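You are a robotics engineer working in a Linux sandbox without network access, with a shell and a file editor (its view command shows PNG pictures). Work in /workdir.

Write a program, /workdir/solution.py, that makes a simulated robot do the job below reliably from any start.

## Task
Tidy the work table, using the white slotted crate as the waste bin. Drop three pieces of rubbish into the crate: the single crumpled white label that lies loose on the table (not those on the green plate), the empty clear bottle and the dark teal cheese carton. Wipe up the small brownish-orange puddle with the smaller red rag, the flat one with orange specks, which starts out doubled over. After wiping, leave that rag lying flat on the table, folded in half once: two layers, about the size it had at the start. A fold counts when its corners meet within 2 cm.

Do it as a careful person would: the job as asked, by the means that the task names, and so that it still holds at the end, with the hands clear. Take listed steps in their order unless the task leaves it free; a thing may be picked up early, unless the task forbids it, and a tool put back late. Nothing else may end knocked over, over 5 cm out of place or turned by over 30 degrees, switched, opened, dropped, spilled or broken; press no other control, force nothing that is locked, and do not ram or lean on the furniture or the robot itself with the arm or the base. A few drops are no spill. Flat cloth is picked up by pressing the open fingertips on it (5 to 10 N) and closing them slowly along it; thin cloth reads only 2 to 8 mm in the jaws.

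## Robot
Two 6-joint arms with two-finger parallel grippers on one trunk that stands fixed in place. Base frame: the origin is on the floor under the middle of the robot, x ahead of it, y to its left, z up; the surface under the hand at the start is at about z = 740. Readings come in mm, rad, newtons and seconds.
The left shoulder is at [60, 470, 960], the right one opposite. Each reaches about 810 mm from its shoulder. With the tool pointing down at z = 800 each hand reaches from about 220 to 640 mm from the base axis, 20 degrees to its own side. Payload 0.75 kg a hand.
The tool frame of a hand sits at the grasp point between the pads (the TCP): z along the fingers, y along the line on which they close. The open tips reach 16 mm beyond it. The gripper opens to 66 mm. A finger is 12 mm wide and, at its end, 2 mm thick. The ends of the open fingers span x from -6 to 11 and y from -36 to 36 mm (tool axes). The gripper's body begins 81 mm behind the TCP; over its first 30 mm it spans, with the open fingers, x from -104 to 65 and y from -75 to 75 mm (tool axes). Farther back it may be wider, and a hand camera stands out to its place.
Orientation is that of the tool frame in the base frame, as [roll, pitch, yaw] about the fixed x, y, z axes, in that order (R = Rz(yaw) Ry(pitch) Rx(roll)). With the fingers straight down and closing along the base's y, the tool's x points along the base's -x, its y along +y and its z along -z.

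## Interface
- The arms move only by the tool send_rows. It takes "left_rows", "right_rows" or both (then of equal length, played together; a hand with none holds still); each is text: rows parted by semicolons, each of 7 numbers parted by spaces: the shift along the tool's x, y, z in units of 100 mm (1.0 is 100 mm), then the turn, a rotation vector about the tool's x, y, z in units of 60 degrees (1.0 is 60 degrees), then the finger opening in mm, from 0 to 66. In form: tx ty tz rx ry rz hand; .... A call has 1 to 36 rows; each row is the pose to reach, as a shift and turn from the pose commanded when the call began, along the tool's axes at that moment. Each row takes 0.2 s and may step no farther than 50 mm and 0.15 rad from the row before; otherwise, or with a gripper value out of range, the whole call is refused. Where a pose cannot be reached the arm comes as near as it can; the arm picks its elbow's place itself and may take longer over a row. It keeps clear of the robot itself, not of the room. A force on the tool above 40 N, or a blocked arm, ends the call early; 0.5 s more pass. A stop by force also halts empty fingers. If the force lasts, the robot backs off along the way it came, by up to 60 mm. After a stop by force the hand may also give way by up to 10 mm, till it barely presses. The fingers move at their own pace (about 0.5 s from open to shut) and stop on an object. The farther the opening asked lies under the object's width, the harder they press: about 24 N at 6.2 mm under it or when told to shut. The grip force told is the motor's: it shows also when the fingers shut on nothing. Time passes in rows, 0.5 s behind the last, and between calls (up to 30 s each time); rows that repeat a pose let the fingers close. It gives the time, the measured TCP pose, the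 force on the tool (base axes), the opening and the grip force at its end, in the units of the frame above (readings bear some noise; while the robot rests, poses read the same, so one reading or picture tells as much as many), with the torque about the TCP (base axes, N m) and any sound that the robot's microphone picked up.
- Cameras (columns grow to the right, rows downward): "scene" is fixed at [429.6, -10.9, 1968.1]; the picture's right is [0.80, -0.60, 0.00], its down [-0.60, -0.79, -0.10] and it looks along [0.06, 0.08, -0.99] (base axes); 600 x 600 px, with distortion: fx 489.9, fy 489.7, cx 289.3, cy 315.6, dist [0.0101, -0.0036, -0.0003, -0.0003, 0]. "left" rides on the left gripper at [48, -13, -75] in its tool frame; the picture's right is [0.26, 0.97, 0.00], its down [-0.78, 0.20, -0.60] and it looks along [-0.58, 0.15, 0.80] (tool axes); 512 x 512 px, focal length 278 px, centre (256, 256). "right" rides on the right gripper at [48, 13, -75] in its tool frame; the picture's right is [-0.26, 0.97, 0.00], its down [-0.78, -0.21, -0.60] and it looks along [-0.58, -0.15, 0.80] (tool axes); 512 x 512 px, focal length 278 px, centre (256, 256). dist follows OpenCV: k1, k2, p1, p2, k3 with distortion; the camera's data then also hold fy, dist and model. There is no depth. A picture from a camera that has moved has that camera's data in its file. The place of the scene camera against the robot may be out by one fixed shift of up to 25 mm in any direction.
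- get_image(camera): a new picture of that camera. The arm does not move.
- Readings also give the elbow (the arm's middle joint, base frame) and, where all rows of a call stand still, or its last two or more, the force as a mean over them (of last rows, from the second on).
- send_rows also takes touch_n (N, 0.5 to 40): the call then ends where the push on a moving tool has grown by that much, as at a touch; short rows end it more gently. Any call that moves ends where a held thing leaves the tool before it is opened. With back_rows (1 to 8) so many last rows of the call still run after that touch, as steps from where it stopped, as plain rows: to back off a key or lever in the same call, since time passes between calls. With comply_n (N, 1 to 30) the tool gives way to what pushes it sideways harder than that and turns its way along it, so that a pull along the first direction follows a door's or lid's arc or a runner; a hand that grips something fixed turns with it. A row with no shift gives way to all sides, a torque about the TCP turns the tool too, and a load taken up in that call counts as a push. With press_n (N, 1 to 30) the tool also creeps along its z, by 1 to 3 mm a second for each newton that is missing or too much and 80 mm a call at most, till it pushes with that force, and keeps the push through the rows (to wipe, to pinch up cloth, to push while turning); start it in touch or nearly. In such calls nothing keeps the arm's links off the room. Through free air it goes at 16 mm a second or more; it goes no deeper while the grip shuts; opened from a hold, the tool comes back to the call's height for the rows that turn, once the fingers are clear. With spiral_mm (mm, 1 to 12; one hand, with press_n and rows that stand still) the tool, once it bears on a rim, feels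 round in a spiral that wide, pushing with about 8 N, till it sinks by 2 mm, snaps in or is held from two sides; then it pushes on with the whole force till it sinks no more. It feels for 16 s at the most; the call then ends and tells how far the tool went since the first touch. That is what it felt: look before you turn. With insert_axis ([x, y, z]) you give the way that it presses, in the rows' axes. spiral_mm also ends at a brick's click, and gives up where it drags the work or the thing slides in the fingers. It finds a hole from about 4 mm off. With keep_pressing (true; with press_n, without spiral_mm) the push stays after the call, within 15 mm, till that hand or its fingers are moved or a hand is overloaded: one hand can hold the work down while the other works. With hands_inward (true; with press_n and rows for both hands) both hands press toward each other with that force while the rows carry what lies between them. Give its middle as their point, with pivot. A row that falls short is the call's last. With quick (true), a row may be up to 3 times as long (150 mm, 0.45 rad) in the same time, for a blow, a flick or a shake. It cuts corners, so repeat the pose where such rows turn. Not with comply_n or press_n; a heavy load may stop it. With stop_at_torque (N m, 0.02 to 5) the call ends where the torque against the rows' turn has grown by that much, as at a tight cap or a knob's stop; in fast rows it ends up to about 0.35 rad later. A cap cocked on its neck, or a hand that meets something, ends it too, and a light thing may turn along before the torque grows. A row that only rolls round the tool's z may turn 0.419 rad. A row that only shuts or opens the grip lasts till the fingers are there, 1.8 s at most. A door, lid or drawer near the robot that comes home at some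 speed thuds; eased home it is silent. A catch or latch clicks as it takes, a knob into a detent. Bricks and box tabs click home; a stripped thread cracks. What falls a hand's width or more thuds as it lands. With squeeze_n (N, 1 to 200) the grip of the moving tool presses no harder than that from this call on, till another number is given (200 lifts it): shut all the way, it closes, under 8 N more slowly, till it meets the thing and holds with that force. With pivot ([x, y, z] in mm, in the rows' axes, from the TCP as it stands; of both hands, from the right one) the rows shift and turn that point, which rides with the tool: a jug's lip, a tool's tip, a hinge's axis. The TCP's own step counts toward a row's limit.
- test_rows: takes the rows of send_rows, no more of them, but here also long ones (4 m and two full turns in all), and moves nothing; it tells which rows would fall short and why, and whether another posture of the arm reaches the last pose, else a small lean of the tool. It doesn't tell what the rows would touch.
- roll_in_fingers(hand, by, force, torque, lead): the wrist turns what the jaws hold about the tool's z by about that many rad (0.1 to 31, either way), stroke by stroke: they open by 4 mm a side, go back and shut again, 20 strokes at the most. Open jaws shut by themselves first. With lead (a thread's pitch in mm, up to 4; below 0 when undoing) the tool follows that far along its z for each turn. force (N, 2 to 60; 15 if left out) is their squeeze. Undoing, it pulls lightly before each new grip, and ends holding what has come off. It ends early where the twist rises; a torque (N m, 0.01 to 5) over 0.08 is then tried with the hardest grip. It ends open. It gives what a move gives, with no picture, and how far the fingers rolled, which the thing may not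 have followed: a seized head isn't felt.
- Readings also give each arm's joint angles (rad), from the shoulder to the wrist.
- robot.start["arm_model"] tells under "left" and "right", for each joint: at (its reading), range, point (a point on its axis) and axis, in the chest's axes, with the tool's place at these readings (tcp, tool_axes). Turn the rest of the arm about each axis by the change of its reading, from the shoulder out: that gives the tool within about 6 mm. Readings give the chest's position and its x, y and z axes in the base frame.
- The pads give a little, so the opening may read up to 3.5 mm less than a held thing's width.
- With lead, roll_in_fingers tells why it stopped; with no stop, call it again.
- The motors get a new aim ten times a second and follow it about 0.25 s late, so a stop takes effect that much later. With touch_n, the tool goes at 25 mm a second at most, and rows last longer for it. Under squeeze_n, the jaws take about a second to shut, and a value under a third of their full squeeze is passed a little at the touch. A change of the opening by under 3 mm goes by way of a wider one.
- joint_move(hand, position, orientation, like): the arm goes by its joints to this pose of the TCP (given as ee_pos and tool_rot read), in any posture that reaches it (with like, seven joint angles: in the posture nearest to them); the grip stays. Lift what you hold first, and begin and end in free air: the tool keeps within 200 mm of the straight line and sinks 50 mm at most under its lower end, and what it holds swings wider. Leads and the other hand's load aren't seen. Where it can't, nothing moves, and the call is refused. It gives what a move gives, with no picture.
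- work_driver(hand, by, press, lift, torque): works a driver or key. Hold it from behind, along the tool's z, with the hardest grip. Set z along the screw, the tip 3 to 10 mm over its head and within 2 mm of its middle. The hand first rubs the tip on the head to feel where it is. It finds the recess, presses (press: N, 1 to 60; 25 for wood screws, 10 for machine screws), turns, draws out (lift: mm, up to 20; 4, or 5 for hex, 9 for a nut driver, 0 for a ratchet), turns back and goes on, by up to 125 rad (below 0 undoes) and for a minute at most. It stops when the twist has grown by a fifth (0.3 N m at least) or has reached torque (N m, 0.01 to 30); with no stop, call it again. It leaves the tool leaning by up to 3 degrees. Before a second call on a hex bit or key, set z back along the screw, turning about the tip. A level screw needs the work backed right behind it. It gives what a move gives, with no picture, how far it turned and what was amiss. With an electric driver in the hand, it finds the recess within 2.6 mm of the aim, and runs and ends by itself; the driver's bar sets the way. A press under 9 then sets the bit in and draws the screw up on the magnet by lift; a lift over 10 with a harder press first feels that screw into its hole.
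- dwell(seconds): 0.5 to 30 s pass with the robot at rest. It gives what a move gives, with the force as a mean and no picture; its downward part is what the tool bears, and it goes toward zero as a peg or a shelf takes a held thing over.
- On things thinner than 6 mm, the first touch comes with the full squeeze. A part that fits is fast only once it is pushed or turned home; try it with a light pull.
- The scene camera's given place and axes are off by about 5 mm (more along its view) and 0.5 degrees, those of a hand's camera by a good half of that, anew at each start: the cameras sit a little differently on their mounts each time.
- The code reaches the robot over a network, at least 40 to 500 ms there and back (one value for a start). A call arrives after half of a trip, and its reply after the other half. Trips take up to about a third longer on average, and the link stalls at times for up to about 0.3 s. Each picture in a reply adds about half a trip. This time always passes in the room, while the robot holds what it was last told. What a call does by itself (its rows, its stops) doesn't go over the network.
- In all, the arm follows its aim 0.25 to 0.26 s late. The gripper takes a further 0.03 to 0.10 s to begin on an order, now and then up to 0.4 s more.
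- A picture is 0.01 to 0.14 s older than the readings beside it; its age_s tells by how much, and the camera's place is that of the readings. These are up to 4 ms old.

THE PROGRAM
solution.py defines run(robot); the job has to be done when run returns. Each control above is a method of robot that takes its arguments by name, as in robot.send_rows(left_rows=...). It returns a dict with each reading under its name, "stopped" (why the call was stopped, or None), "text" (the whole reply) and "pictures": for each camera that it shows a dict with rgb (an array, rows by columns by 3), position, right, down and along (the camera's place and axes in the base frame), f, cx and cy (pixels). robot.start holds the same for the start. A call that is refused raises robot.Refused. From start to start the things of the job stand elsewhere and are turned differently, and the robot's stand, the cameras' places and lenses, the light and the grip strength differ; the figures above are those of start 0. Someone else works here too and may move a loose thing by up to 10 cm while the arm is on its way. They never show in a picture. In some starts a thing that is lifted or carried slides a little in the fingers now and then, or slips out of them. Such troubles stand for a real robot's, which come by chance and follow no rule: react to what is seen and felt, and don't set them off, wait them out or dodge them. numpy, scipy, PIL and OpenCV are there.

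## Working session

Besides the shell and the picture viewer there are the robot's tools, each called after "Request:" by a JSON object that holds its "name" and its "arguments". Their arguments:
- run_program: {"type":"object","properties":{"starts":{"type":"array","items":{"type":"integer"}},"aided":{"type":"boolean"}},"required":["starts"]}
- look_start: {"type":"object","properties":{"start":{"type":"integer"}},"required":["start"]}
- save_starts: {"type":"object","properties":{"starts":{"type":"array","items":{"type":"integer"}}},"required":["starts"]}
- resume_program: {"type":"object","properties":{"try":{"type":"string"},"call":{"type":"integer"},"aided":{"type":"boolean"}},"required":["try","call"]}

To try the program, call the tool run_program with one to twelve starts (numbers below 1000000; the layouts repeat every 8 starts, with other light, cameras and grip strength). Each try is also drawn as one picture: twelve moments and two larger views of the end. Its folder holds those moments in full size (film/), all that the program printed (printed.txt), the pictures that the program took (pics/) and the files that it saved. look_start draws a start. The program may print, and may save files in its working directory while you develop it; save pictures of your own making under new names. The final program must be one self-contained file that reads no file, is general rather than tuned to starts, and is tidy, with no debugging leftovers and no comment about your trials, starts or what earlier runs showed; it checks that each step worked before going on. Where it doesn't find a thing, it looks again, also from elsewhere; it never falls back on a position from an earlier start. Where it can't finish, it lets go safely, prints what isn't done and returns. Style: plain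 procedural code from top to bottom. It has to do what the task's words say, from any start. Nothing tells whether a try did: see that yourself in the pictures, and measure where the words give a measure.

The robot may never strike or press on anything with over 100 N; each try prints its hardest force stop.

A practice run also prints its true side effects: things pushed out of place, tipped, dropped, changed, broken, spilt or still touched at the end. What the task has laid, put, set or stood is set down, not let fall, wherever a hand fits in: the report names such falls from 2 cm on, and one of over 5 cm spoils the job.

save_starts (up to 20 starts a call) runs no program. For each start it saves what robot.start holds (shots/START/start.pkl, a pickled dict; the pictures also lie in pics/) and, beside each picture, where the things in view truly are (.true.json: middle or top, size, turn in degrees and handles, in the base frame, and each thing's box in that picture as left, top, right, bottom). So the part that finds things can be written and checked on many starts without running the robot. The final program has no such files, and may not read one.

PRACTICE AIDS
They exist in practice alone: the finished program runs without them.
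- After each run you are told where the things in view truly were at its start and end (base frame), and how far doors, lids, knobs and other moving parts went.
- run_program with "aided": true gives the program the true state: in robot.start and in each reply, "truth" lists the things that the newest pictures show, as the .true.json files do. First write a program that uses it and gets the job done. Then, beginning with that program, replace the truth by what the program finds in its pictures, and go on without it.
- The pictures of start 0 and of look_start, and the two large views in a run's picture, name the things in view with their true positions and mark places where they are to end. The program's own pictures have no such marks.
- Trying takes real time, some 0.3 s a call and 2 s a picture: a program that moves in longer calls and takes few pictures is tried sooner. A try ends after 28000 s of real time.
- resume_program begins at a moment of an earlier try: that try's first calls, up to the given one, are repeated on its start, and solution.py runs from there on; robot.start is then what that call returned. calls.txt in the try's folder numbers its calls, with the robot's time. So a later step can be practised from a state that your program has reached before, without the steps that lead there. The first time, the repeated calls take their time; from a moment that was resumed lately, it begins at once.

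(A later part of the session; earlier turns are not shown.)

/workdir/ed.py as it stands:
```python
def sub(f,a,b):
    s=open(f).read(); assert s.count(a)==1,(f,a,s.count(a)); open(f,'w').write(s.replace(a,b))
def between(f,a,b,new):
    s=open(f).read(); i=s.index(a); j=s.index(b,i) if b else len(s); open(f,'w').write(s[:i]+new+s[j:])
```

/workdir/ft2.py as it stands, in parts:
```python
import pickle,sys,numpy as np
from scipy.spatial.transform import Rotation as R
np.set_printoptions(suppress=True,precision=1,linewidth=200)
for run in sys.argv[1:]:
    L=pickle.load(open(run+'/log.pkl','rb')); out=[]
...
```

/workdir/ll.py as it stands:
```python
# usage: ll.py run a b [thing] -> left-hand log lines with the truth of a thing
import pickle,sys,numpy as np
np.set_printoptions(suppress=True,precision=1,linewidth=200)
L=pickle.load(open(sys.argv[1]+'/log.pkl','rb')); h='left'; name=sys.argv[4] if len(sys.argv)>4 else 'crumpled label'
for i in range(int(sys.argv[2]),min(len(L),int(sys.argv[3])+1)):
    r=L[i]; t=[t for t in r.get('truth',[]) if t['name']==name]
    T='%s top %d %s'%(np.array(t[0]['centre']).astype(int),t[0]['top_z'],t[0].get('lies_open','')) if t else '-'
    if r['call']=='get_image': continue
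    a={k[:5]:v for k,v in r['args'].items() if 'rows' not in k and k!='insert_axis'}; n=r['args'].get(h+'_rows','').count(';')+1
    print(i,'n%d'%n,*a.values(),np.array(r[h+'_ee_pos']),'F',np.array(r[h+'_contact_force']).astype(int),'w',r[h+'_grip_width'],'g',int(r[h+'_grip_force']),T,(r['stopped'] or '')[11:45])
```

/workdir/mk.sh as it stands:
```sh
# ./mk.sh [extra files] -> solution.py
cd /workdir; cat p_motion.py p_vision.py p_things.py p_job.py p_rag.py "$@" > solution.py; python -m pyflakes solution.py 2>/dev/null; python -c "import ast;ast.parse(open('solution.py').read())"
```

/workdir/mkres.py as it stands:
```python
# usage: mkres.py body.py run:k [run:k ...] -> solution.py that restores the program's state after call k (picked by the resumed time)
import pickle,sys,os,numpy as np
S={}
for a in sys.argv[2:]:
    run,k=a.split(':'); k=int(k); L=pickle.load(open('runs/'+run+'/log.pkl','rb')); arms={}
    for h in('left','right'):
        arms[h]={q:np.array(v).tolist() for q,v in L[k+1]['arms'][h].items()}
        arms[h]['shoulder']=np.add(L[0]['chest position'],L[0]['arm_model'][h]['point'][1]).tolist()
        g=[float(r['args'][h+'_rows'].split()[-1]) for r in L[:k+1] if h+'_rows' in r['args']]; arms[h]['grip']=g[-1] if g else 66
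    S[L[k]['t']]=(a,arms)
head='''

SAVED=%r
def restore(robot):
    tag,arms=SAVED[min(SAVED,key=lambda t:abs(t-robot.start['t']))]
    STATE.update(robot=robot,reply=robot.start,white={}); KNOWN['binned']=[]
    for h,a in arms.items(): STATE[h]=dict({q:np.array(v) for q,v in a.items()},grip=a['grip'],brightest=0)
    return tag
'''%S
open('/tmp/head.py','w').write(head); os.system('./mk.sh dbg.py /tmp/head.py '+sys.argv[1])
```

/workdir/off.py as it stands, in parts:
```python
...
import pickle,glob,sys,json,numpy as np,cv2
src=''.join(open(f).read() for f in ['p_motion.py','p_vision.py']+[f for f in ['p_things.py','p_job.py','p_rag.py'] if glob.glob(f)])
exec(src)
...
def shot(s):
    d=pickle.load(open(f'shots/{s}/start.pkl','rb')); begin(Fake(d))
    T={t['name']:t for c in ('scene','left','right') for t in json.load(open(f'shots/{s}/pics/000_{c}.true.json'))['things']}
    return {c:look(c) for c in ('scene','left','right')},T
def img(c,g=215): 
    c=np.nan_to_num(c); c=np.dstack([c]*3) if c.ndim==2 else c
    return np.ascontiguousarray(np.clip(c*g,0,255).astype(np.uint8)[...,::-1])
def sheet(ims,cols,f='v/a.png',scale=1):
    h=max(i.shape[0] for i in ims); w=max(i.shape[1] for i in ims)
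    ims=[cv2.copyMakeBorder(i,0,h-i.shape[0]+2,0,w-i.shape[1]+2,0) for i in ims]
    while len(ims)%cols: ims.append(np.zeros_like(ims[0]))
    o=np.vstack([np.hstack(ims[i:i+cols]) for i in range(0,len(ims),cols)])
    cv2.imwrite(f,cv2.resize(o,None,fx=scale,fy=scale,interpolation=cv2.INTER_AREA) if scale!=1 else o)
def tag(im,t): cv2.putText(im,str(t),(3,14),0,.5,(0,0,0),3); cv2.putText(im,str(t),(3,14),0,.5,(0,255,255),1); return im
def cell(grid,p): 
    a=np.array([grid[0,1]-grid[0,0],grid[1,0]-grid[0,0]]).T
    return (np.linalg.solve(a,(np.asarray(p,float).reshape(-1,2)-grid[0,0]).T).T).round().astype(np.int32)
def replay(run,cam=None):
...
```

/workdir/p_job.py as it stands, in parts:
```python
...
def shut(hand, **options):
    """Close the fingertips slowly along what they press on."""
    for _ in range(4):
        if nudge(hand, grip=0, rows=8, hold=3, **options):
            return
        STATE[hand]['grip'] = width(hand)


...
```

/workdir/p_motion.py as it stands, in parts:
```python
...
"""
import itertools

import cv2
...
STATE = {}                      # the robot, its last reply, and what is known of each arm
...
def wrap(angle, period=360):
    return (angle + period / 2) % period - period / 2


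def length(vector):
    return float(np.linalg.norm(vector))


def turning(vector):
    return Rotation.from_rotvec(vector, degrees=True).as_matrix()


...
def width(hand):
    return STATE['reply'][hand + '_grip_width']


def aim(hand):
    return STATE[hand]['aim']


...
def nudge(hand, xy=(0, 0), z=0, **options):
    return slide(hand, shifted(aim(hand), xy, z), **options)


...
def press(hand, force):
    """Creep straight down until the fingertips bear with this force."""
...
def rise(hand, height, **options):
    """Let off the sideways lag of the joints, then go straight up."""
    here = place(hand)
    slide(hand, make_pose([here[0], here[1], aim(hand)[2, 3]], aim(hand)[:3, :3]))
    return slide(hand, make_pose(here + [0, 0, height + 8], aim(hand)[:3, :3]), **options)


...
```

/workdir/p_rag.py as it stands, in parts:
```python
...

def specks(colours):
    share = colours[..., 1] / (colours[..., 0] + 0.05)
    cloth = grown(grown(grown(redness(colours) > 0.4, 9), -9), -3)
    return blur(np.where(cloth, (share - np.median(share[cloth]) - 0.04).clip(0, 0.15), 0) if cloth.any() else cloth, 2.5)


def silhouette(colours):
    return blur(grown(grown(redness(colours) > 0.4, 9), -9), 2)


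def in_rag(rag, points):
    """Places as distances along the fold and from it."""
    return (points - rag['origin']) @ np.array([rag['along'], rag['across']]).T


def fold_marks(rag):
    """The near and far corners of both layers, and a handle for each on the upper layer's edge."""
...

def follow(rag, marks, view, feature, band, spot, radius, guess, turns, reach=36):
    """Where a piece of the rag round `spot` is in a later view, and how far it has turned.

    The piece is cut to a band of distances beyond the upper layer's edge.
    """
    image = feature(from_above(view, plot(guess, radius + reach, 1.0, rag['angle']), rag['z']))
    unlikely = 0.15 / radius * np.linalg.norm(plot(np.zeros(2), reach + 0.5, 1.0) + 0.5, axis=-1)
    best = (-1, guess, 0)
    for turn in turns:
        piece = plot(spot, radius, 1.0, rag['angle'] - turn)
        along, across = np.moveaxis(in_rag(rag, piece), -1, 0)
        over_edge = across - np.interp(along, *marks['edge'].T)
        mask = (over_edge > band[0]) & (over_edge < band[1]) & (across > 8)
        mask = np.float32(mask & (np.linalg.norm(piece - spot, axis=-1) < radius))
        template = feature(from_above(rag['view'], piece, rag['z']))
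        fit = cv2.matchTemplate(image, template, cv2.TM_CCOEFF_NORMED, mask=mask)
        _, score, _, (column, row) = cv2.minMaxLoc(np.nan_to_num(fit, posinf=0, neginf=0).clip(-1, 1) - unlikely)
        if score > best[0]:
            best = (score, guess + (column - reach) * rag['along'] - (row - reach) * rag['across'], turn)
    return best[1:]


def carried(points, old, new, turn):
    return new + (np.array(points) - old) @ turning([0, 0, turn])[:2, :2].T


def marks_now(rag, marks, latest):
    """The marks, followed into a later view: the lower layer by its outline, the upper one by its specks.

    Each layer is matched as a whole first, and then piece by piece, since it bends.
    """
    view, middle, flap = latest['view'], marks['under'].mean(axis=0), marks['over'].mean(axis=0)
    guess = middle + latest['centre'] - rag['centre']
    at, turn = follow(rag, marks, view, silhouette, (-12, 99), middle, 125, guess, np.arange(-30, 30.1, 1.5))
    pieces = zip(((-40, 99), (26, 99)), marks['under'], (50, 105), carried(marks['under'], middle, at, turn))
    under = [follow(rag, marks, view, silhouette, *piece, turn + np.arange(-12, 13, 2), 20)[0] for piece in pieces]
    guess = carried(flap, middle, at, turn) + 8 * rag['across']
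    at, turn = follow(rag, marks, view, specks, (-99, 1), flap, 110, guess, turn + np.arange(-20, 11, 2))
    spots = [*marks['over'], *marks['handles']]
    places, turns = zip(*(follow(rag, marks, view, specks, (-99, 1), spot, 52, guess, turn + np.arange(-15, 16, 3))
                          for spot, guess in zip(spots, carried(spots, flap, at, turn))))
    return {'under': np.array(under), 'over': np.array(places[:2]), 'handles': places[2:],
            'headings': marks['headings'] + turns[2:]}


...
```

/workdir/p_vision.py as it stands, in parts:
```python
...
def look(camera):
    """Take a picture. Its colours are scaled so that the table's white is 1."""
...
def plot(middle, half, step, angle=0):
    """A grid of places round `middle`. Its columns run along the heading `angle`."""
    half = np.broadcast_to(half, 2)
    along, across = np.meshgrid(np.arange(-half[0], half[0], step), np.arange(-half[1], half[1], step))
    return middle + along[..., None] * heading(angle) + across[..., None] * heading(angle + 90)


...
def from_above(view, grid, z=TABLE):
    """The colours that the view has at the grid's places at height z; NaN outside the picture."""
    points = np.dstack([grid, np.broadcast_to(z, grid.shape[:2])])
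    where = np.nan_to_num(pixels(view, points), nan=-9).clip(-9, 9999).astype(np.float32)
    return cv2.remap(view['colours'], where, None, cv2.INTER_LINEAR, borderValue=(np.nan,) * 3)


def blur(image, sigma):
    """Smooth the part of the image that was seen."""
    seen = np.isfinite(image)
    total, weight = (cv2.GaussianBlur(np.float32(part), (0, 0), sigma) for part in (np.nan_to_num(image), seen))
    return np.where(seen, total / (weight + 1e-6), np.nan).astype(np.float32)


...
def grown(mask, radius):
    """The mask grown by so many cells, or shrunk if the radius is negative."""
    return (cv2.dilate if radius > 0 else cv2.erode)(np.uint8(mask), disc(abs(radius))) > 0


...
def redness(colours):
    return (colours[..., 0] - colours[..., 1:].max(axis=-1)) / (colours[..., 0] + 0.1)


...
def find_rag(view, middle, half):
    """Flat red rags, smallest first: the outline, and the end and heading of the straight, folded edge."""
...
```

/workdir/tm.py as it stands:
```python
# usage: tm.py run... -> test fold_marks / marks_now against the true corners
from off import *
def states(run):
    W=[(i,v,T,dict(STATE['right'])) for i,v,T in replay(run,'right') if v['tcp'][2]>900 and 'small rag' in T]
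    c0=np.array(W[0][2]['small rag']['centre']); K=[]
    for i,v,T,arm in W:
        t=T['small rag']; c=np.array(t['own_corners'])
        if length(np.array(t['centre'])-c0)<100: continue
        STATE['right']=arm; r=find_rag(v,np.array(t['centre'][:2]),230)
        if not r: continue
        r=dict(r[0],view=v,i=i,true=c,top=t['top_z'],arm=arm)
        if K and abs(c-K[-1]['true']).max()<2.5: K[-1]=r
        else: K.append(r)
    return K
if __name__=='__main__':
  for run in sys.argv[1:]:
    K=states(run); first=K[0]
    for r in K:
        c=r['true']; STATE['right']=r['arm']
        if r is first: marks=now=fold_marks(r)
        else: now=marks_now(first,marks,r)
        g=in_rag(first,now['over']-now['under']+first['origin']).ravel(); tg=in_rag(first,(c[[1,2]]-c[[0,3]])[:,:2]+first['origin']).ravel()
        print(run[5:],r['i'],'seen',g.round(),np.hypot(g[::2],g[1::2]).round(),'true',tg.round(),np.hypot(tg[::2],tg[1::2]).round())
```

```bash
cd /workdir && python ll.py runs/030_start34 33 60 | cut -c1-170 | grep -v get_image | head -22; python - <<'EOF'
from off import *
ims=[]
for i,v,T in replay('runs/030_start34','left'):
    if 30<i<50: ims.append(tag(img(v['whole'])[60:400,60:460],i))
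sheet(ims[:3],3)
EOF
```

```text
33 n2 [349.8 264.9 816.3] F [ 6 -5 -2] w 61.1 g 0 [360 250 742] top 744 1.0 
34 n4 [354.4 249.7 778.9] F [-6  4  6] w 61.1 g 0 [360 250 742] top 744 1.0 
35 n8 6 [354.8 249.  757.7] F [-6  3  6] w 61.1 g 0 [360 250 742] top 744 1.0 
36 n8 6 [355.  248.7 754.4] F [-3  4  8] w 61.1 g 0 [360 250 742] top 744 1.0 
37 n8 6 [355.2 248.4 754.4] F [-7  7 14] w 61.1 g 0 [360 250 742] top 744 1.0 
38 n11 [357.3 247.  753.7] F [0 0 5] w 0.0 g 26 [377 252 755] top 776 0.63 
39 n1 [358.2 246.5 753.1] F [-7  4  6] w 0.0 g 27 [381 255 753] top 762 0.86 
40 n6 [355.7 248.6 768.1] F [ 2 -2 -9] w 0.0 g 26 [375 258 763] top 780 0.7 
41 n8 [354.4 248.8 768.4] F [ 0 -1 -6] w 40.0 g 0 [358 244 755] top 773 0.79 
42 n1 [354.1 248.7 769.3] F [ 8 -6 -7] w 40.0 g 0 [358 244 756] top 774 0.77 
43 n4 [352.5 249.7 805.4] F [  2  -3 -10] w 40.0 g 0 [354 242 793] top 811 0.74 
44 n7 [354.1 249.9 964.6] F [ 0 -1 -7] w 40.0 g 0 [351 236 954] top 972 0.77 
45 n20 [375.1 241.3 972.2] F [-8  8 -2] w 65.0 g 0 [378 248 956] top 972 0.79 
47 n10 [ 315.4  538.8 1028.8] F [11  1  3] w 65.0 g 0 [ 313  555 1013] top 1026 0.83 
49 n9 [ 298.6  246.2 1062.8] F [-7  8 -7] w 65.0 g 0 [ 294  255 1047] top 1063 0.81 
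51 n5 [456.3 200.1 974.8] F [-15  10  -3] w 65.0 g 0 [460 209 959] top 975 0.79 
53 n2 [448.2 158.  974.6] F [-15  12  -5] w 65.0 g 0 [452 165 959] top 975 0.79 
55 n2 [481.8 176.3 974. ] F [-18  13  -5] w 65.0 g 0 [486 185 958] top 974 0.8 
57 n1 [482.6 176.1 973.6] F [-2  1  2] w 65.0 g 0 [487 185 958] top 974 0.76 
58 n4 [ 482.3  176.  1019.1] F [-20  16  -9] w 65.0 g 0 [ 486  186 1003] top 1019 0.81 
59 n1 [ 482.4  175.9 1019.3] F [-20  16  -9] w 65.0 g 0 [ 486  186 1003] top 1019 0.8 
60 n13 [ 313.3  538.6 1028.1] F [11  0  4] w 65.0 g 0 [ 311  554 1011] top 1024 0.86 
```

View /workdir/v/a.png

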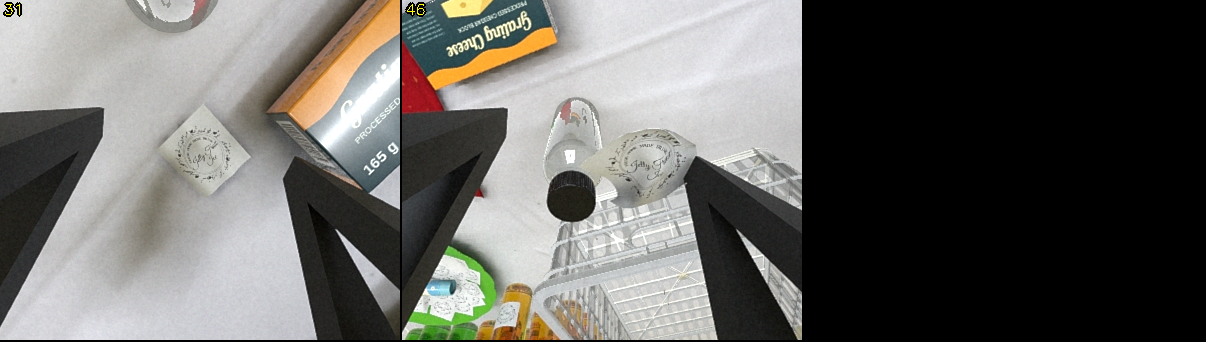

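```bash
cd /workdir; cat > x_lab.py <<'EOF'


def lab(): t=TR.get('crumpled label'); return '%s top%d flat%.2f'%(np.int32(t['centre']),t['top_z']-740,t['lies_open'])
def _run(robot):
    tag=restore(robot); h='left'
    def stuck(what):
        rise(h,35,step=12); look(h); print(what,lab()); return TR['crumpled label']['centre'][2]>758
    stuck('lifted')
    press(h,3); STATE[h]['grip']=width(h)
    nudge(h,grip=30,rows=8,hold=1); nudge(h,grip=48,rows=3)
    if not stuck('opened'): return
    x=aim(h)[:2,0]/length(aim(h)[:2,0]); y=aim(h)[:2,1]
    for what,d in(('drag y',y),('drag -y',-y),('drag x',x)):
        press(h,4); nudge(h,30*d,step=6,press_n=4)
        if not stuck(what): return
    press(h,4); shut(h); print(width(h)); nudge(h,grip=48,rows=10)
    if not stuck('shut, opened'): return
EOF
python mkres.py x_lab.py 030_start34:38
```

```text
(no output)
```

Request:
{"name": "resume_program", "arguments": {"try": "030_start34", "call": 38, "aided": true}}

```text
start 34: the program crashed; ended at 68 s after 3 calls; force stops 0; side effects: spoilt label is still touched; picture: runs/031_start34/film.png
truly, at the start (base frame, mm): crumpled label middle [360.0, 250.0, 742.0], its own corners [[342.0, 270.0, 740.0], [338.0, 234.0, 742.0], [378.0, 230.0, 742.0], [382.0, 266.0, 740.0]], 100% lying open; slotted crate middle [751.0, 270.0, 812.0], turned 91.0 degrees; empty bottle middle [428.0, 197.0, 817.0], turned -171.0 degrees; cheese carton middle [320.0, 150.0, 757.0], turned -90.0 degrees; small rag middle [380.0, 30.0, 742.0], its own corners [[278.0, 26.0, 740.0], [300.0, 30.0, 743.0], [465.0, -14.0, 744.0], [446.0, -42.0, 740.0]], 69% lying open; white work table top [588.0, -33.0, 740.0], turned -90.0 degrees; bottle cap middle [428.0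, 197.0, 888.0], turned -171.0 degrees; glue cap middle [461.0, -221.0, 753.0], turned -56.0 degrees; paper label middle [526.0, -125.0, 750.0], its own corners [[505.0, -142.0, 756.0], [510.0, -102.0, 756.0], [548.0, -107.0, 746.0], [543.0, -147.0, 745.0]], 100% lying open; paper label middle [542.0, -91.0, 751.0], its own corners [[557.0, -115.0, 745.0], [565.0, -76.0, 748.0], [528.0, -69.0, 762.0], [518.0, -107.0, 753.0]], 100% lying open; paper label middle [540.0, -101.0, 751.0], its own corners [[516.0, -91.0, 761.0], [552.0, -76.0, 752.0], [566.0, -112.0, 746.0], [528.0, -127.0, 749.0]], 100% lying open; paper label middle [537.0, -156.0, 748.0], its own corners [[516.0, -138.0, 753.0], [520.0, -178.0, 753.0], [559.0, -173.0, 746.0], [554.0, -134.0, 743.0]], 100% lying open; paper label middle [545.0, -168.0, 748.0], its own corners [[521.0, -154.0, 751.0], [531.0, -192.0, 753.0], [569.0, -183.0, 746.0], [559.0, -144.0, 745.0]], 100% lying open; paper label middle [554.0, -143.0, 745.0], its own corners [[566.0, -169.0, 744.0], [529.0, -155.0, 750.0], [543.0, -117.0, 746.0], [580.0, -132.0, 743.0]], 100% lying open; paper label middle [565.0, -113.0, 745.0], its own corners [[575.0, -139.0, 744.0], [591.0, -102.0, 744.0], [554.0, -87.0, 749.0], [539.0, -124.0, 748.0]], 100% lying open; paper label middle [567.0, -119.0, 746.0], its own corners [[545.0, -137.0, 746.0], [585.0, -141.0, 744.0], [589.0, -101.0, 745.0], [549.0, -98.0, 749.0]], 100% lying open
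truly, at the end (base frame, mm): crumpled label middle [373.0, 254.0, 794.0], its own corners [[364.0, 279.0, 792.0], [358.0, 247.0, 794.0], [375.0, 229.0, 804.0], [396.0, 262.0, 804.0]], 91% lying open; slotted crate middle [751.0, 270.0, 812.0], turned 91.0 degrees; empty bottle middle [428.0, 197.0, 817.0], turned -171.0 degrees; cheese carton middle [320.0, 150.0, 757.0], turned -90.0 degrees; small rag middle [380.0, 30.0, 742.0], its own corners [[278.0, 26.0, 740.0], [300.0, 30.0, 743.0], [465.0, -14.0, 744.0], [446.0, -42.0, 740.0]], 69% lying open; white work table top [588.0, -33.0, 740.0], turned -90.0 degrees; bottle cap middle [428.0, 197.0, 888.0], turned -171.0 degrees; large rag middle [320.0, -470.0, 751.0], its own corners [[279.0, -373.0, 740.0], [336.0, -566.0, 740.0], [389.0, -545.0, 740.0], [337.0, -370.0, 740.0]], 43% lying open; paper label middle [581.0, -65.0, 750.0], its own corners [[608.0, -57.0, 750.0], [573.0, -39.0, 759.0], [554.0, -73.0, 751.0], [589.0, -91.0, 743.0]], 100% lying open; paper label middle [542.0, -91.0, 751.0], its own corners [[557.0, -115.0, 745.0], [565.0, -76.0, 748.0], [528.0, -69.0, 762.0], [518.0, -107.0, 753.0]], 100% lying open; paper strip middle [551.0, -381.0, 740.0], its own corners [[562.0, -374.0, 741.0], [522.0, -384.0, 740.0], [524.0, -390.0, 740.0], [578.0, -381.0, 741.0]], 100% lying open; paper label middle [540.0, -101.0, 751.0], its own corners [[516.0, -91.0, 761.0], [552.0, -76.0, 752.0], [566.0, -112.0, 746.0], [528.0, -127.0, 749.0]], 100% lying open; paper label middle [585.0, -75.0, 749.0], its own corners [[605.0, -56.0, 751.0], [604.0, -95.0, 744.0], [564.0, -94.0, 746.0], [566.0, -55.0, 754.0]], 100% lying open; paper label middle [612.0, -61.0, 750.0], its own corners [[607.0, -35.0, 758.0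], [584.0, -66.0, 749.0], [616.0, -88.0, 744.0], [640.0, -57.0, 752.0]], 100% lying open; paper label middle [526.0, -125.0, 750.0], its own corners [[505.0, -142.0, 756.0], [510.0, -102.0, 756.0], [548.0, -107.0, 746.0], [543.0, -147.0, 745.0]], 100% lying open; paper label middle [604.0, -86.0, 745.0], its own corners [[578.0, -75.0, 747.0], [593.0, -112.0, 743.0], [630.0, -97.0, 743.0], [615.0, -61.0, 750.0]], 100% lying open
TRUE [ 21.  -8.  13. -31.] = [23. 34.] top 751 open 0.69 calls 4 cpu 0
Traceback (most recent call last):
  File "solution.py", line 1409, in run
    try: _run(Spy(robot))
         ~~~~^^^^^^^^^^^^
  File "solution.py", line 1427, in _run
    stuck('lifted')
    ~~~~~^^^^^^^^^^
  File "solution.py", line 1426, in stuck
    rise(h,35,step=12); look(h); print(what,lab()); return TR['crumpled label']['centre'][2]>758
                        ~~~~^^^
  File "solution.py", line 273, in look
    tool = camera_pose(picture) @ STATE[camera]['in_camera']
                                  ~~~~~~~~~~~~~^^^^^^^^^^^^^
KeyError: 'in_camera'
```

```bash
cd /workdir && python - <<'EOF'
from ed import *
sub('mkres.py',"        g=[float","        p=L[0]['pictures'][h]; C=np.eye(4); C[:3,:3]=np.transpose([p['right'],p['down'],p['along']]); C[:3,3]=p['position']; P=np.eye(4); P[:3,:3]=R.from_euler('xyz',L[0][h+'_tool_rot']).as_matrix(); P[:3,3]=L[0][h+'_ee_pos']; arms[h]['in_camera']=(np.linalg.inv(C)@P).tolist()\n        g=[float")
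sub('mkres.py',"S={}\n","from scipy.spatial.transform import Rotation as R\nS={}\n")
EOF
python mkres.py x_lab.py 030_start34:38
```

```text
(no output)
```

Request:
{"name": "resume_program", "arguments": {"try": "030_start34", "call": 38, "aided": true}}

```text
start 34: the program ran to its end; ended at 86 s after 13 calls; force stops 0; side effects: none; picture: runs/032_start34/film.png
truly, at the start (base frame, mm): crumpled label middle [360.0, 250.0, 742.0], its own corners [[342.0, 270.0, 740.0], [338.0, 234.0, 742.0], [378.0, 230.0, 742.0], [382.0, 266.0, 740.0]], 100% lying open; slotted crate middle [751.0, 270.0, 812.0], turned 91.0 degrees; empty bottle middle [428.0, 197.0, 817.0], turned -171.0 degrees; cheese carton middle [320.0, 150.0, 757.0], turned -90.0 degrees; small rag middle [380.0, 30.0, 742.0], its own corners [[278.0, 26.0, 740.0], [300.0, 30.0, 743.0], [465.0, -14.0, 744.0], [446.0, -42.0, 740.0]], 69% lying open; white work table top [588.0, -33.0, 740.0], turned -90.0 degrees; bottle cap middle [428.0, 197.0, 888.0], turned -171.0 degrees; glue cap middle [461.0, -221.0, 753.0], turned -56.0 degrees; paper label middle [526.0, -125.0, 750.0], its own corners [[505.0, -142.0, 756.0], [510.0, -102.0, 756.0], [548.0, -107.0, 746.0], [543.0, -147.0, 745.0]], 100% lying open; paper label middle [542.0, -91.0, 751.0], its own corners [[557.0, -115.0, 745.0], [565.0, -76.0, 748.0], [528.0, -69.0, 762.0], [518.0, -107.0, 753.0]], 100% lying open; paper label middle [540.0, -101.0, 751.0], its own corners [[516.0, -91.0, 761.0], [552.0, -76.0, 752.0], [566.0, -112.0, 746.0], [528.0, -127.0, 749.0]], 100% lying open; paper label middle [537.0, -156.0, 748.0], its own corners [[516.0, -138.0, 753.0], [520.0, -178.0, 753.0], [559.0,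 -173.0, 746.0], [554.0, -134.0, 743.0]], 100% lying open; paper label middle [545.0, -168.0, 748.0], its own corners [[521.0, -154.0, 751.0], [531.0, -192.0, 753.0], [569.0, -183.0, 746.0], [559.0, -144.0, 745.0]], 100% lying open; paper label middle [554.0, -143.0, 745.0], its own corners [[566.0, -169.0, 744.0], [529.0, -155.0, 750.0], [543.0, -117.0, 746.0], [580.0, -132.0, 743.0]], 100% lying open; paper label middle [565.0, -113.0, 745.0], its own corners [[575.0, -139.0, 744.0], [591.0, -102.0, 744.0], [554.0, -87.0, 749.0], [539.0, -124.0, 748.0]], 100% lying open; paper label middle [567.0, -119.0, 746.0], its own corners [[545.0, -137.0, 746.0], [585.0, -141.0, 744.0], [589.0, -101.0, 745.0], [549.0, -98.0, 749.0]], 100% lying open
truly, at the end (base frame, mm): crumpled label middle [387.0, 269.0, 743.0], its own corners [[367.0, 288.0, 745.0], [372.0, 255.0, 751.0], [406.0, 250.0, 747.0], [407.0, 287.0, 740.0]], 97% lying open; slotted crate middle [751.0, 270.0, 812.0], turned 91.0 degrees; empty bottle middle [428.0, 197.0, 817.0], turned -171.0 degrees; cheese carton middle [320.0, 150.0, 757.0], turned -90.0 degrees; small rag middle [380.0, 30.0, 742.0], its own corners [[278.0, 26.0, 740.0], [300.0, 30.0, 743.0], [465.0, -14.0, 744.0], [446.0, -42.0, 740.0]], 69% lying open; white work table top [588.0, -33.0, 740.0], turned -90.0 degrees; bottle cap middle [428.0, 197.0, 888.0], turned -171.0 degrees; large rag middle [320.0, -470.0, 751.0], its own corners [[279.0, -373.0, 740.0], [336.0, -566.0, 740.0], [389.0, -545.0, 740.0], [337.0, -370.0, 740.0]], 43% lying open; paper label middle [581.0, -65.0, 750.0], its own corners [[608.0, -57.0, 750.0], [573.0, -39.0, 759.0], [554.0, -73.0, 751.0], [589.0, -91.0, 743.0]], 100% lying open; paper label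 middle [542.0, -91.0, 751.0], its own corners [[557.0, -115.0, 745.0], [565.0, -76.0, 748.0], [528.0, -69.0, 762.0], [518.0, -107.0, 753.0]], 100% lying open; paper label middle [540.0, -101.0, 751.0], its own corners [[516.0, -91.0, 761.0], [552.0, -76.0, 752.0], [566.0, -112.0, 746.0], [528.0, -127.0, 749.0]], 100% lying open; paper label middle [585.0, -75.0, 749.0], its own corners [[605.0, -56.0, 751.0], [604.0, -95.0, 744.0], [564.0, -94.0, 746.0], [566.0, -55.0, 754.0]], 100% lying open; paper strip middle [551.0, -381.0, 740.0], its own corners [[562.0, -374.0, 741.0], [522.0, -384.0, 740.0], [524.0, -390.0, 740.0], [578.0, -381.0, 741.0]], 100% lying open; paper label middle [612.0, -61.0, 750.0], its own corners [[607.0, -35.0, 758.0], [584.0, -66.0, 749.0], [616.0, -88.0, 744.0], [640.0, -57.0, 752.0]], 100% lying open; paper label middle [526.0, -125.0, 750.0], its own corners [[505.0, -142.0, 756.0], [510.0, -102.0, 756.0], [548.0, -107.0, 746.0], [543.0, -147.0, 745.0]], 100% lying open; paper label middle [604.0, -86.0, 745.0], its own corners [[578.0, -75.0, 747.0], [593.0, -112.0, 743.0], [630.0, -97.0, 743.0], [615.0, -61.0, 750.0]], 100% lying open
lifted [374 259 797] top67 flat0.96
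opened [387 269 743] top11 flat0.97
TRUE [ 21.  -8.  13. -31.] = [23. 34.] top 751 open 0.69 calls 14 cpu 0
```

```bash
cd /workdir; sed -n '3,60p' runs/030_start37/note.txt | grep -v "drift\|land\|right\|marks" | cut -c1-150; python ll.py runs/030_start37 44 54 | cut -c1-150
```

```text
9 t14 calibrate(left) -> None [-2.9  2.3 -0. ] [-3.8 -2.3  3.9]
13 t23 locate_crate() -> None {middle=[699. 365.] angle=30.0}[708 359 812]
15 t26 seek(left find_carton) -> {middle=[326.9  96.9] long=120.4 short=56.1 angle=87.8 z=775.0} [320 100 757]
19 t35 seek(left find_bottle) -> {middle=[523.6   4.3] long=32.2 short=30.5 angle=63.4 z=897.0} [521   8 817]
25 t44 seek(left find_label) -> {middle=[366.8 197.6] long=49.5 short=41.2 angle=171.3 z=743.0} [360 200 742]
25 t44 best_grip(left label) -> P[367. 198. 756.] z[   0.    0. -100.] 54.760622072330634 
29 t50 label_shift() -> [-7.5 -5. ] 
36 t68 shut(left) -> None at [363.4 188.8 756.2] w 6.5 g 5.0
36 t68 take_label(left) -> arr at [363.4 188.8 756.2] w 6.5 g 5.0
39 t73 pose_in_crate(left) -> P[657. 351. 763.] z[   5.   -1. -100.] 
41 t79 crate_has_moved() -> False 
  ! 49 stopped in row 9 (left hand): the force on the tool passed its limit at 40 N (the readings
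  ! 51 stopped in row 7 (left hand): the force on the tool passed its limit at 40 N (the readings
51 t101 put_in_crate(left label) -> True [674 353 748]
  ! 52 stopped in row 3 (left hand): the force on the tool passed its limit at 40 N (the readings
54 t104 crate_has_gained() -> True 
56 t107 seek(left find_bottle) -> {middle=[523.5   3.2] long=31.5 short=31.5 angle=166.0 z=897.0} [521   8 817]
56 t107 best_grip(left bottle) -> P[523.   3. 885.] z[ 37. -38. -85.] 66.0 
66 t117 lower(left) -> True at [521.6  -3.7 885.1] w 65.9 g 0.1
67 t120 take_bottle(left) -> arr at [521.2  -4.  883.7] w 28.4 g 33.1
70 t124 pose_in_crate(left) -> P[751. 443. 916.] z[ 50.  -2. -87.] 
72 t130 crate_has_moved() -> False 
  ! 77 stopped in row 5 (left hand): the force on the tool passed its limit at 40 N (the readings
  ! 79 stopped in row 7 (left hand): the force on the tool passed its limit at 40 N (the readings
79 t142 put_in_crate(left bottle) -> True [747 442 822]
  ! 80 stopped in row 4 (left hand): the force on the tool passed its limit at 40 N (the readings
82 t145 crate_has_gained() -> True 
84 t148 seek(left find_carton) -> {middle=[327.   96.3] long=120.4 short=56.2 angle=87.8 z=775.0} [320 100 757]
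84 t148 best_grip(left carton) -> P[327.  96. 765.] z[   0.    0. -100.] 66.0 
  ! 93 stopped in row 5 (left hand): the force on the tool passed its limit at 44 N (the readings
93 t160 lower(left) -> False at [326.4  86.6 791.8] w 65.9 g 0.1
93 t160 take_carton(left) -> None at [326.4  86.6 791.8] w 65.9 g 0.1
101 t170 seek(left find_carton) -> {middle=[329.8  92.4] long=121.1 short=56.2 angle=88.2 z=775.0} [322  97 757]
101 t170 best_grip(left carton) -> P[330.  92. 765.] z[   0.    0. -100.] 66.0 
110 t182 lower(left) -> True at [325.4  85.3 767.2] w 65.9 g 0.0
111 t184 take_carton(left) -> arr at [325.4  84.9 767. ] w 57.4 g 32.6
114 t189 pose_in_crate(left) -> P[528. 351. 939.] z[   0.    0. -100.] 
116 t194 crate_has_moved() -> False 
121 t203 put_in_crate(left carton) -> True [647 347 764]
123 t204 crate_has_gained() -> True 
44 n8 3 [657.7 350.6 761.2] F [-16   4   9] w 1.4 g 31 [661 354 758] top 774 0.12 
45 n8 3 [657.8 350.5 761.1] F [-17   3   8] w 1.4 g 31 [661 353 758] top 774 0.12 
46 n9 [656.3 341.7 761.4] F [-23   2   8] w 29.2 g 0 [673 346 748] top 752 0.36 
47 n3 [656.  339.6 761.8] F [-15   0   9] w 47.9 g 0 [674 353 748] top 752 0.36 
48 n5 [651.  350.3 773.8] F [ 5 -1 -8] w 48.2 g 0 [674 353 748] top 752 0.37 
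49 n12 [672.4 347.6 868.3] F [-33   7  -1] w 48.2 g 0 [674 353 748] top 752 0.37 row 9 (left hand): the force on th
50 n8 [663.5 351.5 798.2] F [3 0 4] w 48.2 g 0 [674 353 748] top 752 0.37 
51 n12 [671.3 349.7 833.8] F [-11   2   2] w 48.2 g 0 [674 353 748] top 752 0.37 row 7 (left hand): the force on th
52 n6 [659.4 356.6 856.7] F [-8  2  3] w 53.8 g 0 [674 353 748] top 752 0.37 row 3 (left hand): the force on th
53 n5 [ 601.8  376.5 1012.2] F [22 -4  3] w 65.9 g 0 [674 353 748] top 752 0.37 
```

```bash
cd /workdir && cat > tv2.py <<'EOF'
# usage: tv2.py run:k,k... -> chosen rag states with seen (yellow over/cyan under) and true (green/red) corners
from tm import *
ims=[]
for a in sys.argv[1:]:
    run,ks=a.split(':'); K=states('runs/'+run); first=K[0]; STATE['right']=first['arm']; marks=fold_marks(first)
    for r in [K[int(k)] for k in ks.split(',')]:
        STATE['right']=r['arm']; now=marks if r is first else marks_now(first,marks,r)
        g=plot(r['middle'],(125,62),.4,r['angle']); C=from_above(r['view'],g,743); R=C[...,0]; med=np.nanmedian(R[redness(C)>.4]); im=img(np.dstack([(R/med-.45)/.9]*3),255); im[~(redness(C)>.25)]=(120,60,0)
        c=r['true'][:,:2]; off=r['centre']-r['tc']; Rz=turning([0,0,-r.get('yaw',0)])[:2,:2]
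        for p,col in [(now['over'],(0,255,255)),(now['under'],(255,255,0)),(c[[1,2]]+off,(0,255,0)),(c[[0,3]]+off,(0,0,255))]:
            for q in cell(g,p): cv2.circle(im,tuple(q),3,col,-1)
        ims.append(tag(im,'%s %d'%(run,r['i'])))
sheet(ims,2)
EOF
sed -i "s/r=dict(r\[0\],view=v,i=i,true=c,/r=dict(r[0],view=v,i=i,true=c,tc=np.array(t['centre'][:2]),/" tm.py; python tv2.py 030_start36:0,2,4,5 030_start37:0,-1
```

```text
(no output)
```

View /workdir/v/a.png

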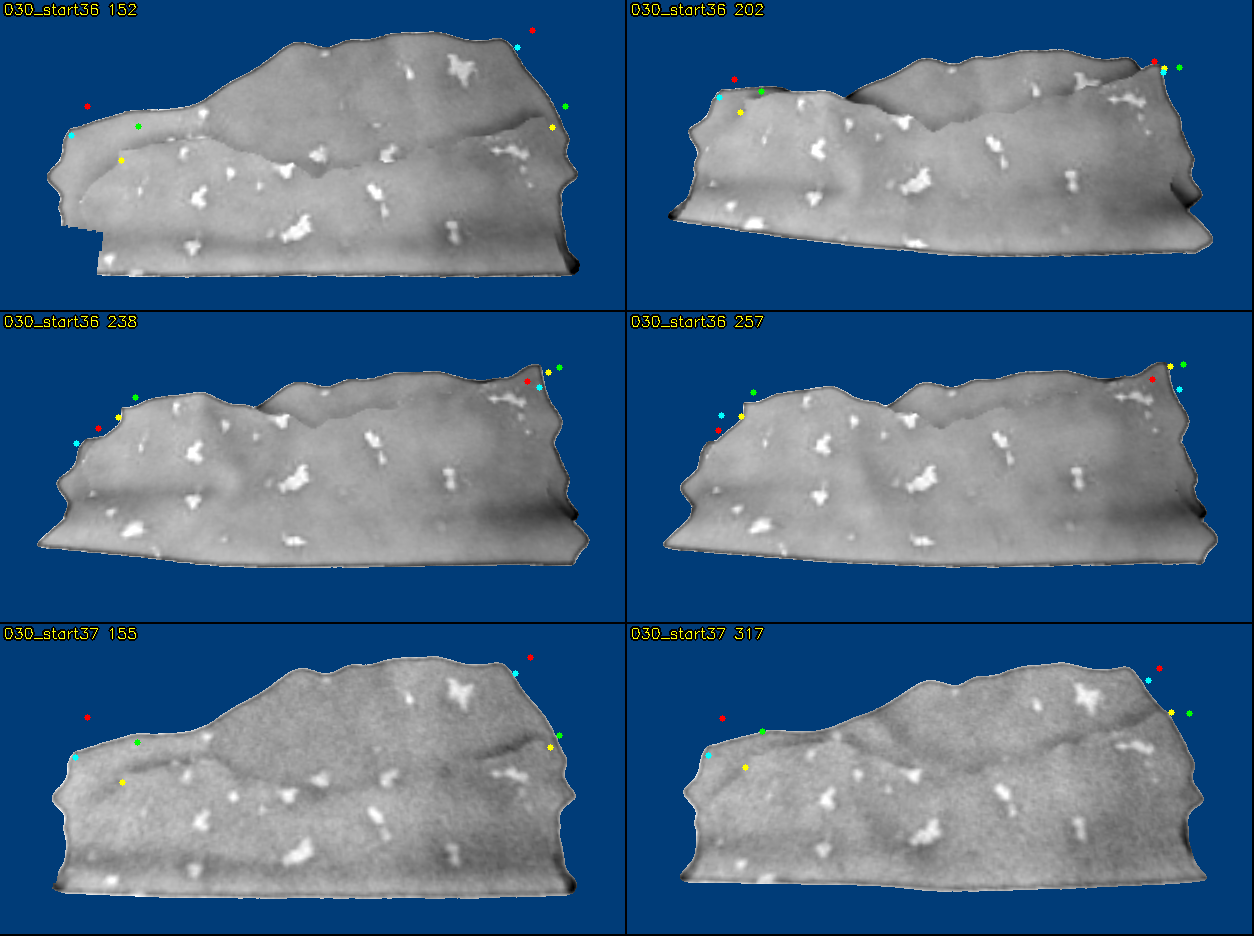

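```bash
cd /workdir && cat > t9.py <<'EOF'
from tm import *
K=states('runs/030_start36'); rng=np.random.default_rng(0)
for k in range(6):
    STATE['right']=K[0]['arm']; a=dict(find_rag(K[0]['view'],K[0]['middle']+rng.normal(0,5,2),235)[0],view=K[0]['view']); m=fold_marks(a)
    b=dict(find_rag(K[2]['view'],K[2]['middle']+rng.normal(0,5,2),235)[0],view=K[2]['view']); n=marks_now(a,m,b)
    print(in_rag(b,n['under']).ravel(),in_rag(b,n['over']).ravel(),np.linalg.norm(n['over']-n['under'],axis=1))
EOF
python t9.py
```

```text
[ 17.6  61.1 195.8  73.3] [ 37.8  24.2 197.   74.4] [42.1  1.6]
[ 15.6  59.  196.2  72.1] [ 37.5  23.9 193.9  76. ] [41.3  4.6]
[ 19.4  63.2 194.8  73.8] [ 37.   23.9 195.   75.9] [43.1  2.1]
[ 20.6  63.6 195.2  73. ] [ 38.2  24.3 196.4  75.5] [43.   2.8]
[ 20.2  62.6 195.6  73.6] [ 27.   52.7 197.9  74.2] [12.1  2.4]
[ 18.5  62.1 196.2  72.3] [ 26.5  53.2 197.5  74.1] [12.   2.2]
```

```bash
cd /workdir && cat > tm3.py <<'EOF'
# usage: tm3.py [v] -> error statistics of marks_now on cached rag states, with jitter
from tm import *
import os,multiprocessing as mp
def load(runs):
    D=pickle.load(open('rag_cache3.pkl','rb')) if os.path.exists('rag_cache3.pkl') else {}
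    n=len(D)
    for r in runs:
        if r not in D:
            try:
                K=states(r); K=K[:1]+[k for k in K[1:] if k['top']<768][-2:] if len(K)>3 else K
                if '030_start36' in r: K=[states(r)[i] for i in(0,2,4,5)]
                for k in K: k['view']={q:x for q,x in k['view'].items() if q!='whole'}; k['arm']={q:x for q,x in k['arm'].items() if q!='brightest'}
                D[r]=K
            except Exception as e: D[r]=[]
    if len(D)>n: pickle.dump(D,open('rag_cache3.pkl','wb'))
    return D
def one(run):
    K=D[run]; out=[]; rng=np.random.default_rng(0)
    if len(K)<2: return out
    for rep in range(2):
        again=lambda k:(STATE.update(right=k['arm']),dict(find_rag(k['view'],k['middle']+rng.normal(0,5,2),235)[0],view=k['view']))[1]
        first=again(K[0]); marks=fold_marks(first)
        for k in K[1:]:
            c=k['true']; now=marks_now(first,marks,again(k))
            g=in_rag(first,now['over']-now['under']+first['origin']).ravel(); tg=in_rag(first,(c[[1,2]]-c[[0,3]])[:,:2]+first['origin']).ravel()
            out.append((run[5:],k['i'],g,tg))
    return out
if __name__=='__main__':
    D=load([r for p in('021','022','024','026_start3[145]','03[0-9]','04[0-9]') for r in sorted(glob.glob('runs/'+p+'*')) if os.path.exists(r+'/log.pkl')]); shot(0); cv2.setNumThreads(1)
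    R=sum(mp.Pool(2).map(one,list(D),1),[]); E=np.array([g-t for _,_,g,t in R]); L=np.array([np.hypot(g[::2],g[1::2])-np.hypot(t[::2],t[1::2]) for _,_,g,t in R])
    print(len(E),'mean',E.mean(0),'sd',E.std(0),'max',abs(E).max(0),'| length mean',L.mean(0),'sd',L.std(0),'min',L.min(0))
    seen=set()
    for (run,i,g,t),e in zip(R,E):
        if abs(e).max()>float(sys.argv[1] if len(sys.argv)>1 else 6) and (run,i) not in seen: seen.add((run,i)); print(run,i,'err',e.round(),'seen',np.hypot(g[::2],g[1::2]).round(),'true',np.hypot(t[::2],t[1::2]).round())
EOF
time python tm3.py; sed -i 's/spot, 52, guess, turn + np.arange(-15, 16, 3))$/spot, 52, guess, turn + np.arange(-15, 16, 3), 14)/' p_rag.py; python tm3.py
```

```text
74 mean [ 0.6 -3.8 -0.8 -1. ] sd [ 3.7 10.2  5.6  7.3] max [18.3 52.2 26.  42.5] | length mean [1.4 0.5] sd [7.4 8.8] min [-11.6  -9.6]
022_start4 186 err [  3.   3.  26. -42.] seen [17. 56.] true [19.  6.]
022_start6 144 err [ 6.  5. -7.  6.] seen [14.  6.] true [13.  3.]
024_start20 72 err [-3. -7. -0.  1.] seen [22. 36.] true [21. 37.]
024_start20 107 err [-4. -7. -5.  3.] seen [16.  8.] true [13. 14.]
024_start21 99 err [ 1.  1. -6.  5.] seen [12.  3.] true [12.  5.]
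026_start31 156 err [-0. -8. -2.  2.] seen [14.  6.] true [12.  9.]
026_start34 208 err [ 18. -25.  -2.   3.] seen [42. 11.] true [12. 13.]
030_start36 202 err [ 10. -32.  -9.   4.] seen [42.  2.] true [11. 10.]
030_start36 238 err [ 11. -44.  -6.  -3.] seen [41.  7.] true [19. 14.]
030_start36 257 err [  1. -52. -12.  -1.] seen [41.  4.] true [21. 14.]
030_start39 260 err [-0. -0.  1. -6.] seen [18.  2.] true [18.  5.]
74 mean [ 0.7 -3.9 -1.  -0.8] sd [ 3.8 10.5  5.8  7.9] max [18.3 52.2 26.  42.5] | length mean [1.7 0.5] sd [7.6 9.1] min [-11.6  -9.6]
022_start4 186 err [  3.   3.  26. -42.] seen [17. 56.] true [19.  6.]
022_start6 144 err [ 6.  5. -7.  6.] seen [14.  6.] true [13.  3.]
024_start20 72 err [-3. -7. -0.  1.] seen [22. 36.] true [21. 37.]
024_start20 107 err [-4. -7. -5.  3.] seen [16.  8.] true [13. 14.]
024_start21 99 err [ 1.  1. -6.  5.] seen [12.  3.] true [12.  5.]
026_start31 156 err [-0. -8. -2.  2.] seen [14.  6.] true [12.  9.]
026_start34 208 err [  5. -16.  -2.   3.] seen [27. 10.] true [12. 13.]
026_start34 186 err [-1. -2. -3.  7.] seen [20. 26.] true [20. 33.]
030_start34 271 err [  7.  14.   7. -15.] seen [19. 15.] true [12.  1.]
030_start34 249 err [ -3.  -8. -14.  20.] seen [21. 11.] true [18. 16.]
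030_start36 202 err [ 10. -32.  -9.   4.] seen [42.  2.] true [11. 10.]
030_start36 238 err [ 11. -44.  -6.  -3.] seen [41.  7.] true [19. 14.]
030_start36 257 err [  1. -52. -12.  -1.] seen [41.  4.] true [21. 14.]
030_start39 260 err [-0. -0.  1. -6.] seen [18.  2.] true [18.  5.]
real	2m59.823s
user	5m2.483s
sys	0m3.050s
```

```bash
cd /workdir && cat > t9.py <<'EOF'
from tm3 import *
D=load([]); shot(0); ims=[]
for run,k in(('030_start36',1),('026_start34',-1),('022_start4',-1),('030_start37',-1)):
    K=D['runs/'+run]
    for r in(K[0],K[k]):
        STATE['right']=r['arm']; g=plot(r['middle'],(120,56),.4,r['angle']); g1=plot(r['middle'],(120,56),1.0,r['angle']); C=from_above(r['view'],g1,743)
        s=specks(C); im=img(np.dstack([s*12,s*12,silhouette(C)*.4]),255); ims.append(tag(cv2.resize(im,None,fx=1.3,fy=1.3),run))
sheet(ims,4)
EOF
python t9.py
```

```text
(no output)
```

View /workdir/v/a.png

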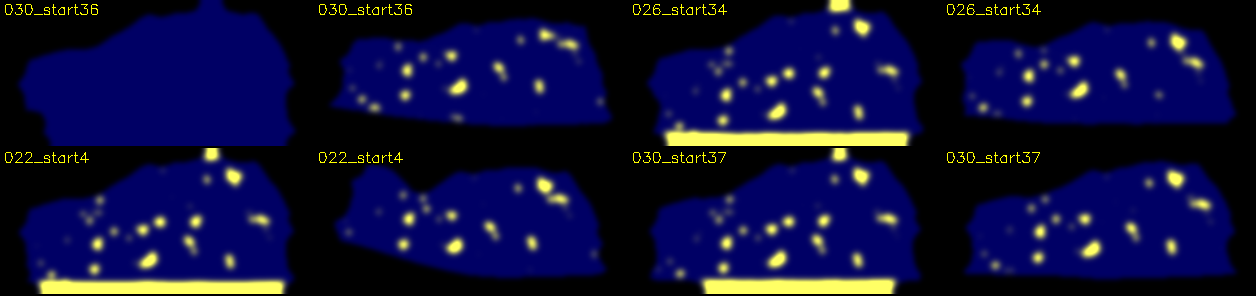

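```bash
cd /workdir && python - <<'EOF'
from ed import *
between('p_rag.py','def specks(colours):','def in_rag','''def with_maps(rag):
    """The rag with maps of its silhouette and of its specks, in cells of 1 mm."""
    grid = plot(rag['middle'], 170, 1.0)
    colours = np.nan_to_num(from_above(rag['view'], grid, rag['z']))
    cloth = cv2.fillPoly(np.zeros(grid.shape[:2], np.uint8), [np.int32(np.round(rag['outline'] - grid[0, 0]))], 1)
    cloth = grown(grown(cloth, 9), -9)
    share = colours[..., 1] / (colours[..., 0] + 0.05)
    specks = grown(cloth, -3) * (share - np.median(share[cloth]) - 0.04).clip(0, 0.15)
    return dict(rag, corner=grid[0, 0], silhouette=blur(cloth, 2), specks=np.sqrt(blur(specks, 2)))


def sample(rag, feature, grid):
    return cv2.remap(rag[feature], np.float32(grid - rag['corner']), None, cv2.INTER_LINEAR)


''')
sub('p_rag.py',"def follow(rag, marks, view, feature,","def follow(rag, marks, latest, feature,")
sub('p_rag.py',"    image = feature(from_above(view, plot(guess, radius + reach, 1.0, rag['angle']), rag['z']))\n","    image = sample(latest, feature, plot(guess, radius + reach, 1.0, rag['angle']))\n")
sub('p_rag.py',"""        template = feature(from_above(rag['view'], piece, rag['z']))
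        fit = cv2.matchTemplate(image, template, cv2.TM_CCOEFF_NORMED, mask=mask)
""","""        fit = cv2.matchTemplate(image, sample(rag, feature, piece), cv2.TM_CCOEFF_NORMED, mask=mask)
""")
between('p_rag.py',"    view, middle, flap = latest['view']","    return {'under': np.array(under)","""    track = functools.partial(follow, with_maps(rag), marks, with_maps(latest))
    middle, flap = marks['under'].mean(axis=0), marks['over'].mean(axis=0)
    moved, turned = latest['centre'] - rag['centre'], wrap(latest['angle'] - rag['angle'], 180)
    at, turn = track('silhouette', (-12, 99), middle, 125, middle + moved, turned + np.arange(-15, 16, 1.5))
    pieces = zip(((-40, 99), (26, 99)), marks['under'], (50, 105), carried(marks['under'], middle, at, turn))
    under = [track('silhouette', *piece, turn + np.arange(-12, 13, 2), 20)[0] for piece in pieces]
    at, turn = track('specks', (-99, 1), flap, 110, flap + moved + 8 * rag['across'], turned + np.arange(-24, 13, 2))
    spots = [*marks['over'], *marks['handles']]
    places, turns = zip(*(track('specks', (-99, 1), spot, 64, guess, turn + np.arange(-12, 13, 1.5), 16)
                          for spot, guess in zip(spots, carried(spots, flap, at, turn))))
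""")
sub('p_motion.py',"import itertools\n","import functools\nimport itertools\n")
EOF
time python tm3.py 5
```

```text
74 mean [ 0.1 -1.2 -0.4 -1.2] sd [1.9 3.  3.  2.2] max [ 8.1 15.4 10.9  7.5] | length mean [-0.4  0.1] sd [2.6 3.2] min [-13.5  -9.8]
021_start1 75 err [ 1.  3.  5. -4.] seen [18. 23.] true [20. 18.]
021_start1 98 err [-1.  3.  7. -5.] seen [18. 18.] true [21. 11.]
024_start21 99 err [ 2.  1. -6.  4.] seen [13.  2.] true [12.  5.]
030_start36 238 err [-0. -4. -7. -3.] seen [17.  6.] true [19. 14.]
030_start36 257 err [ -8. -15. -11.  -2.] seen [7. 4.] true [21. 14.]
030_start39 238 err [ 0. -1.  1. -7.] seen [19. 26.] true [18. 20.]
030_start39 260 err [ 0.  0.  2. -7.] seen [18.  4.] true [18.  5.]
real	1m29.727s
user	2m47.576s
sys	0m2.946s
```

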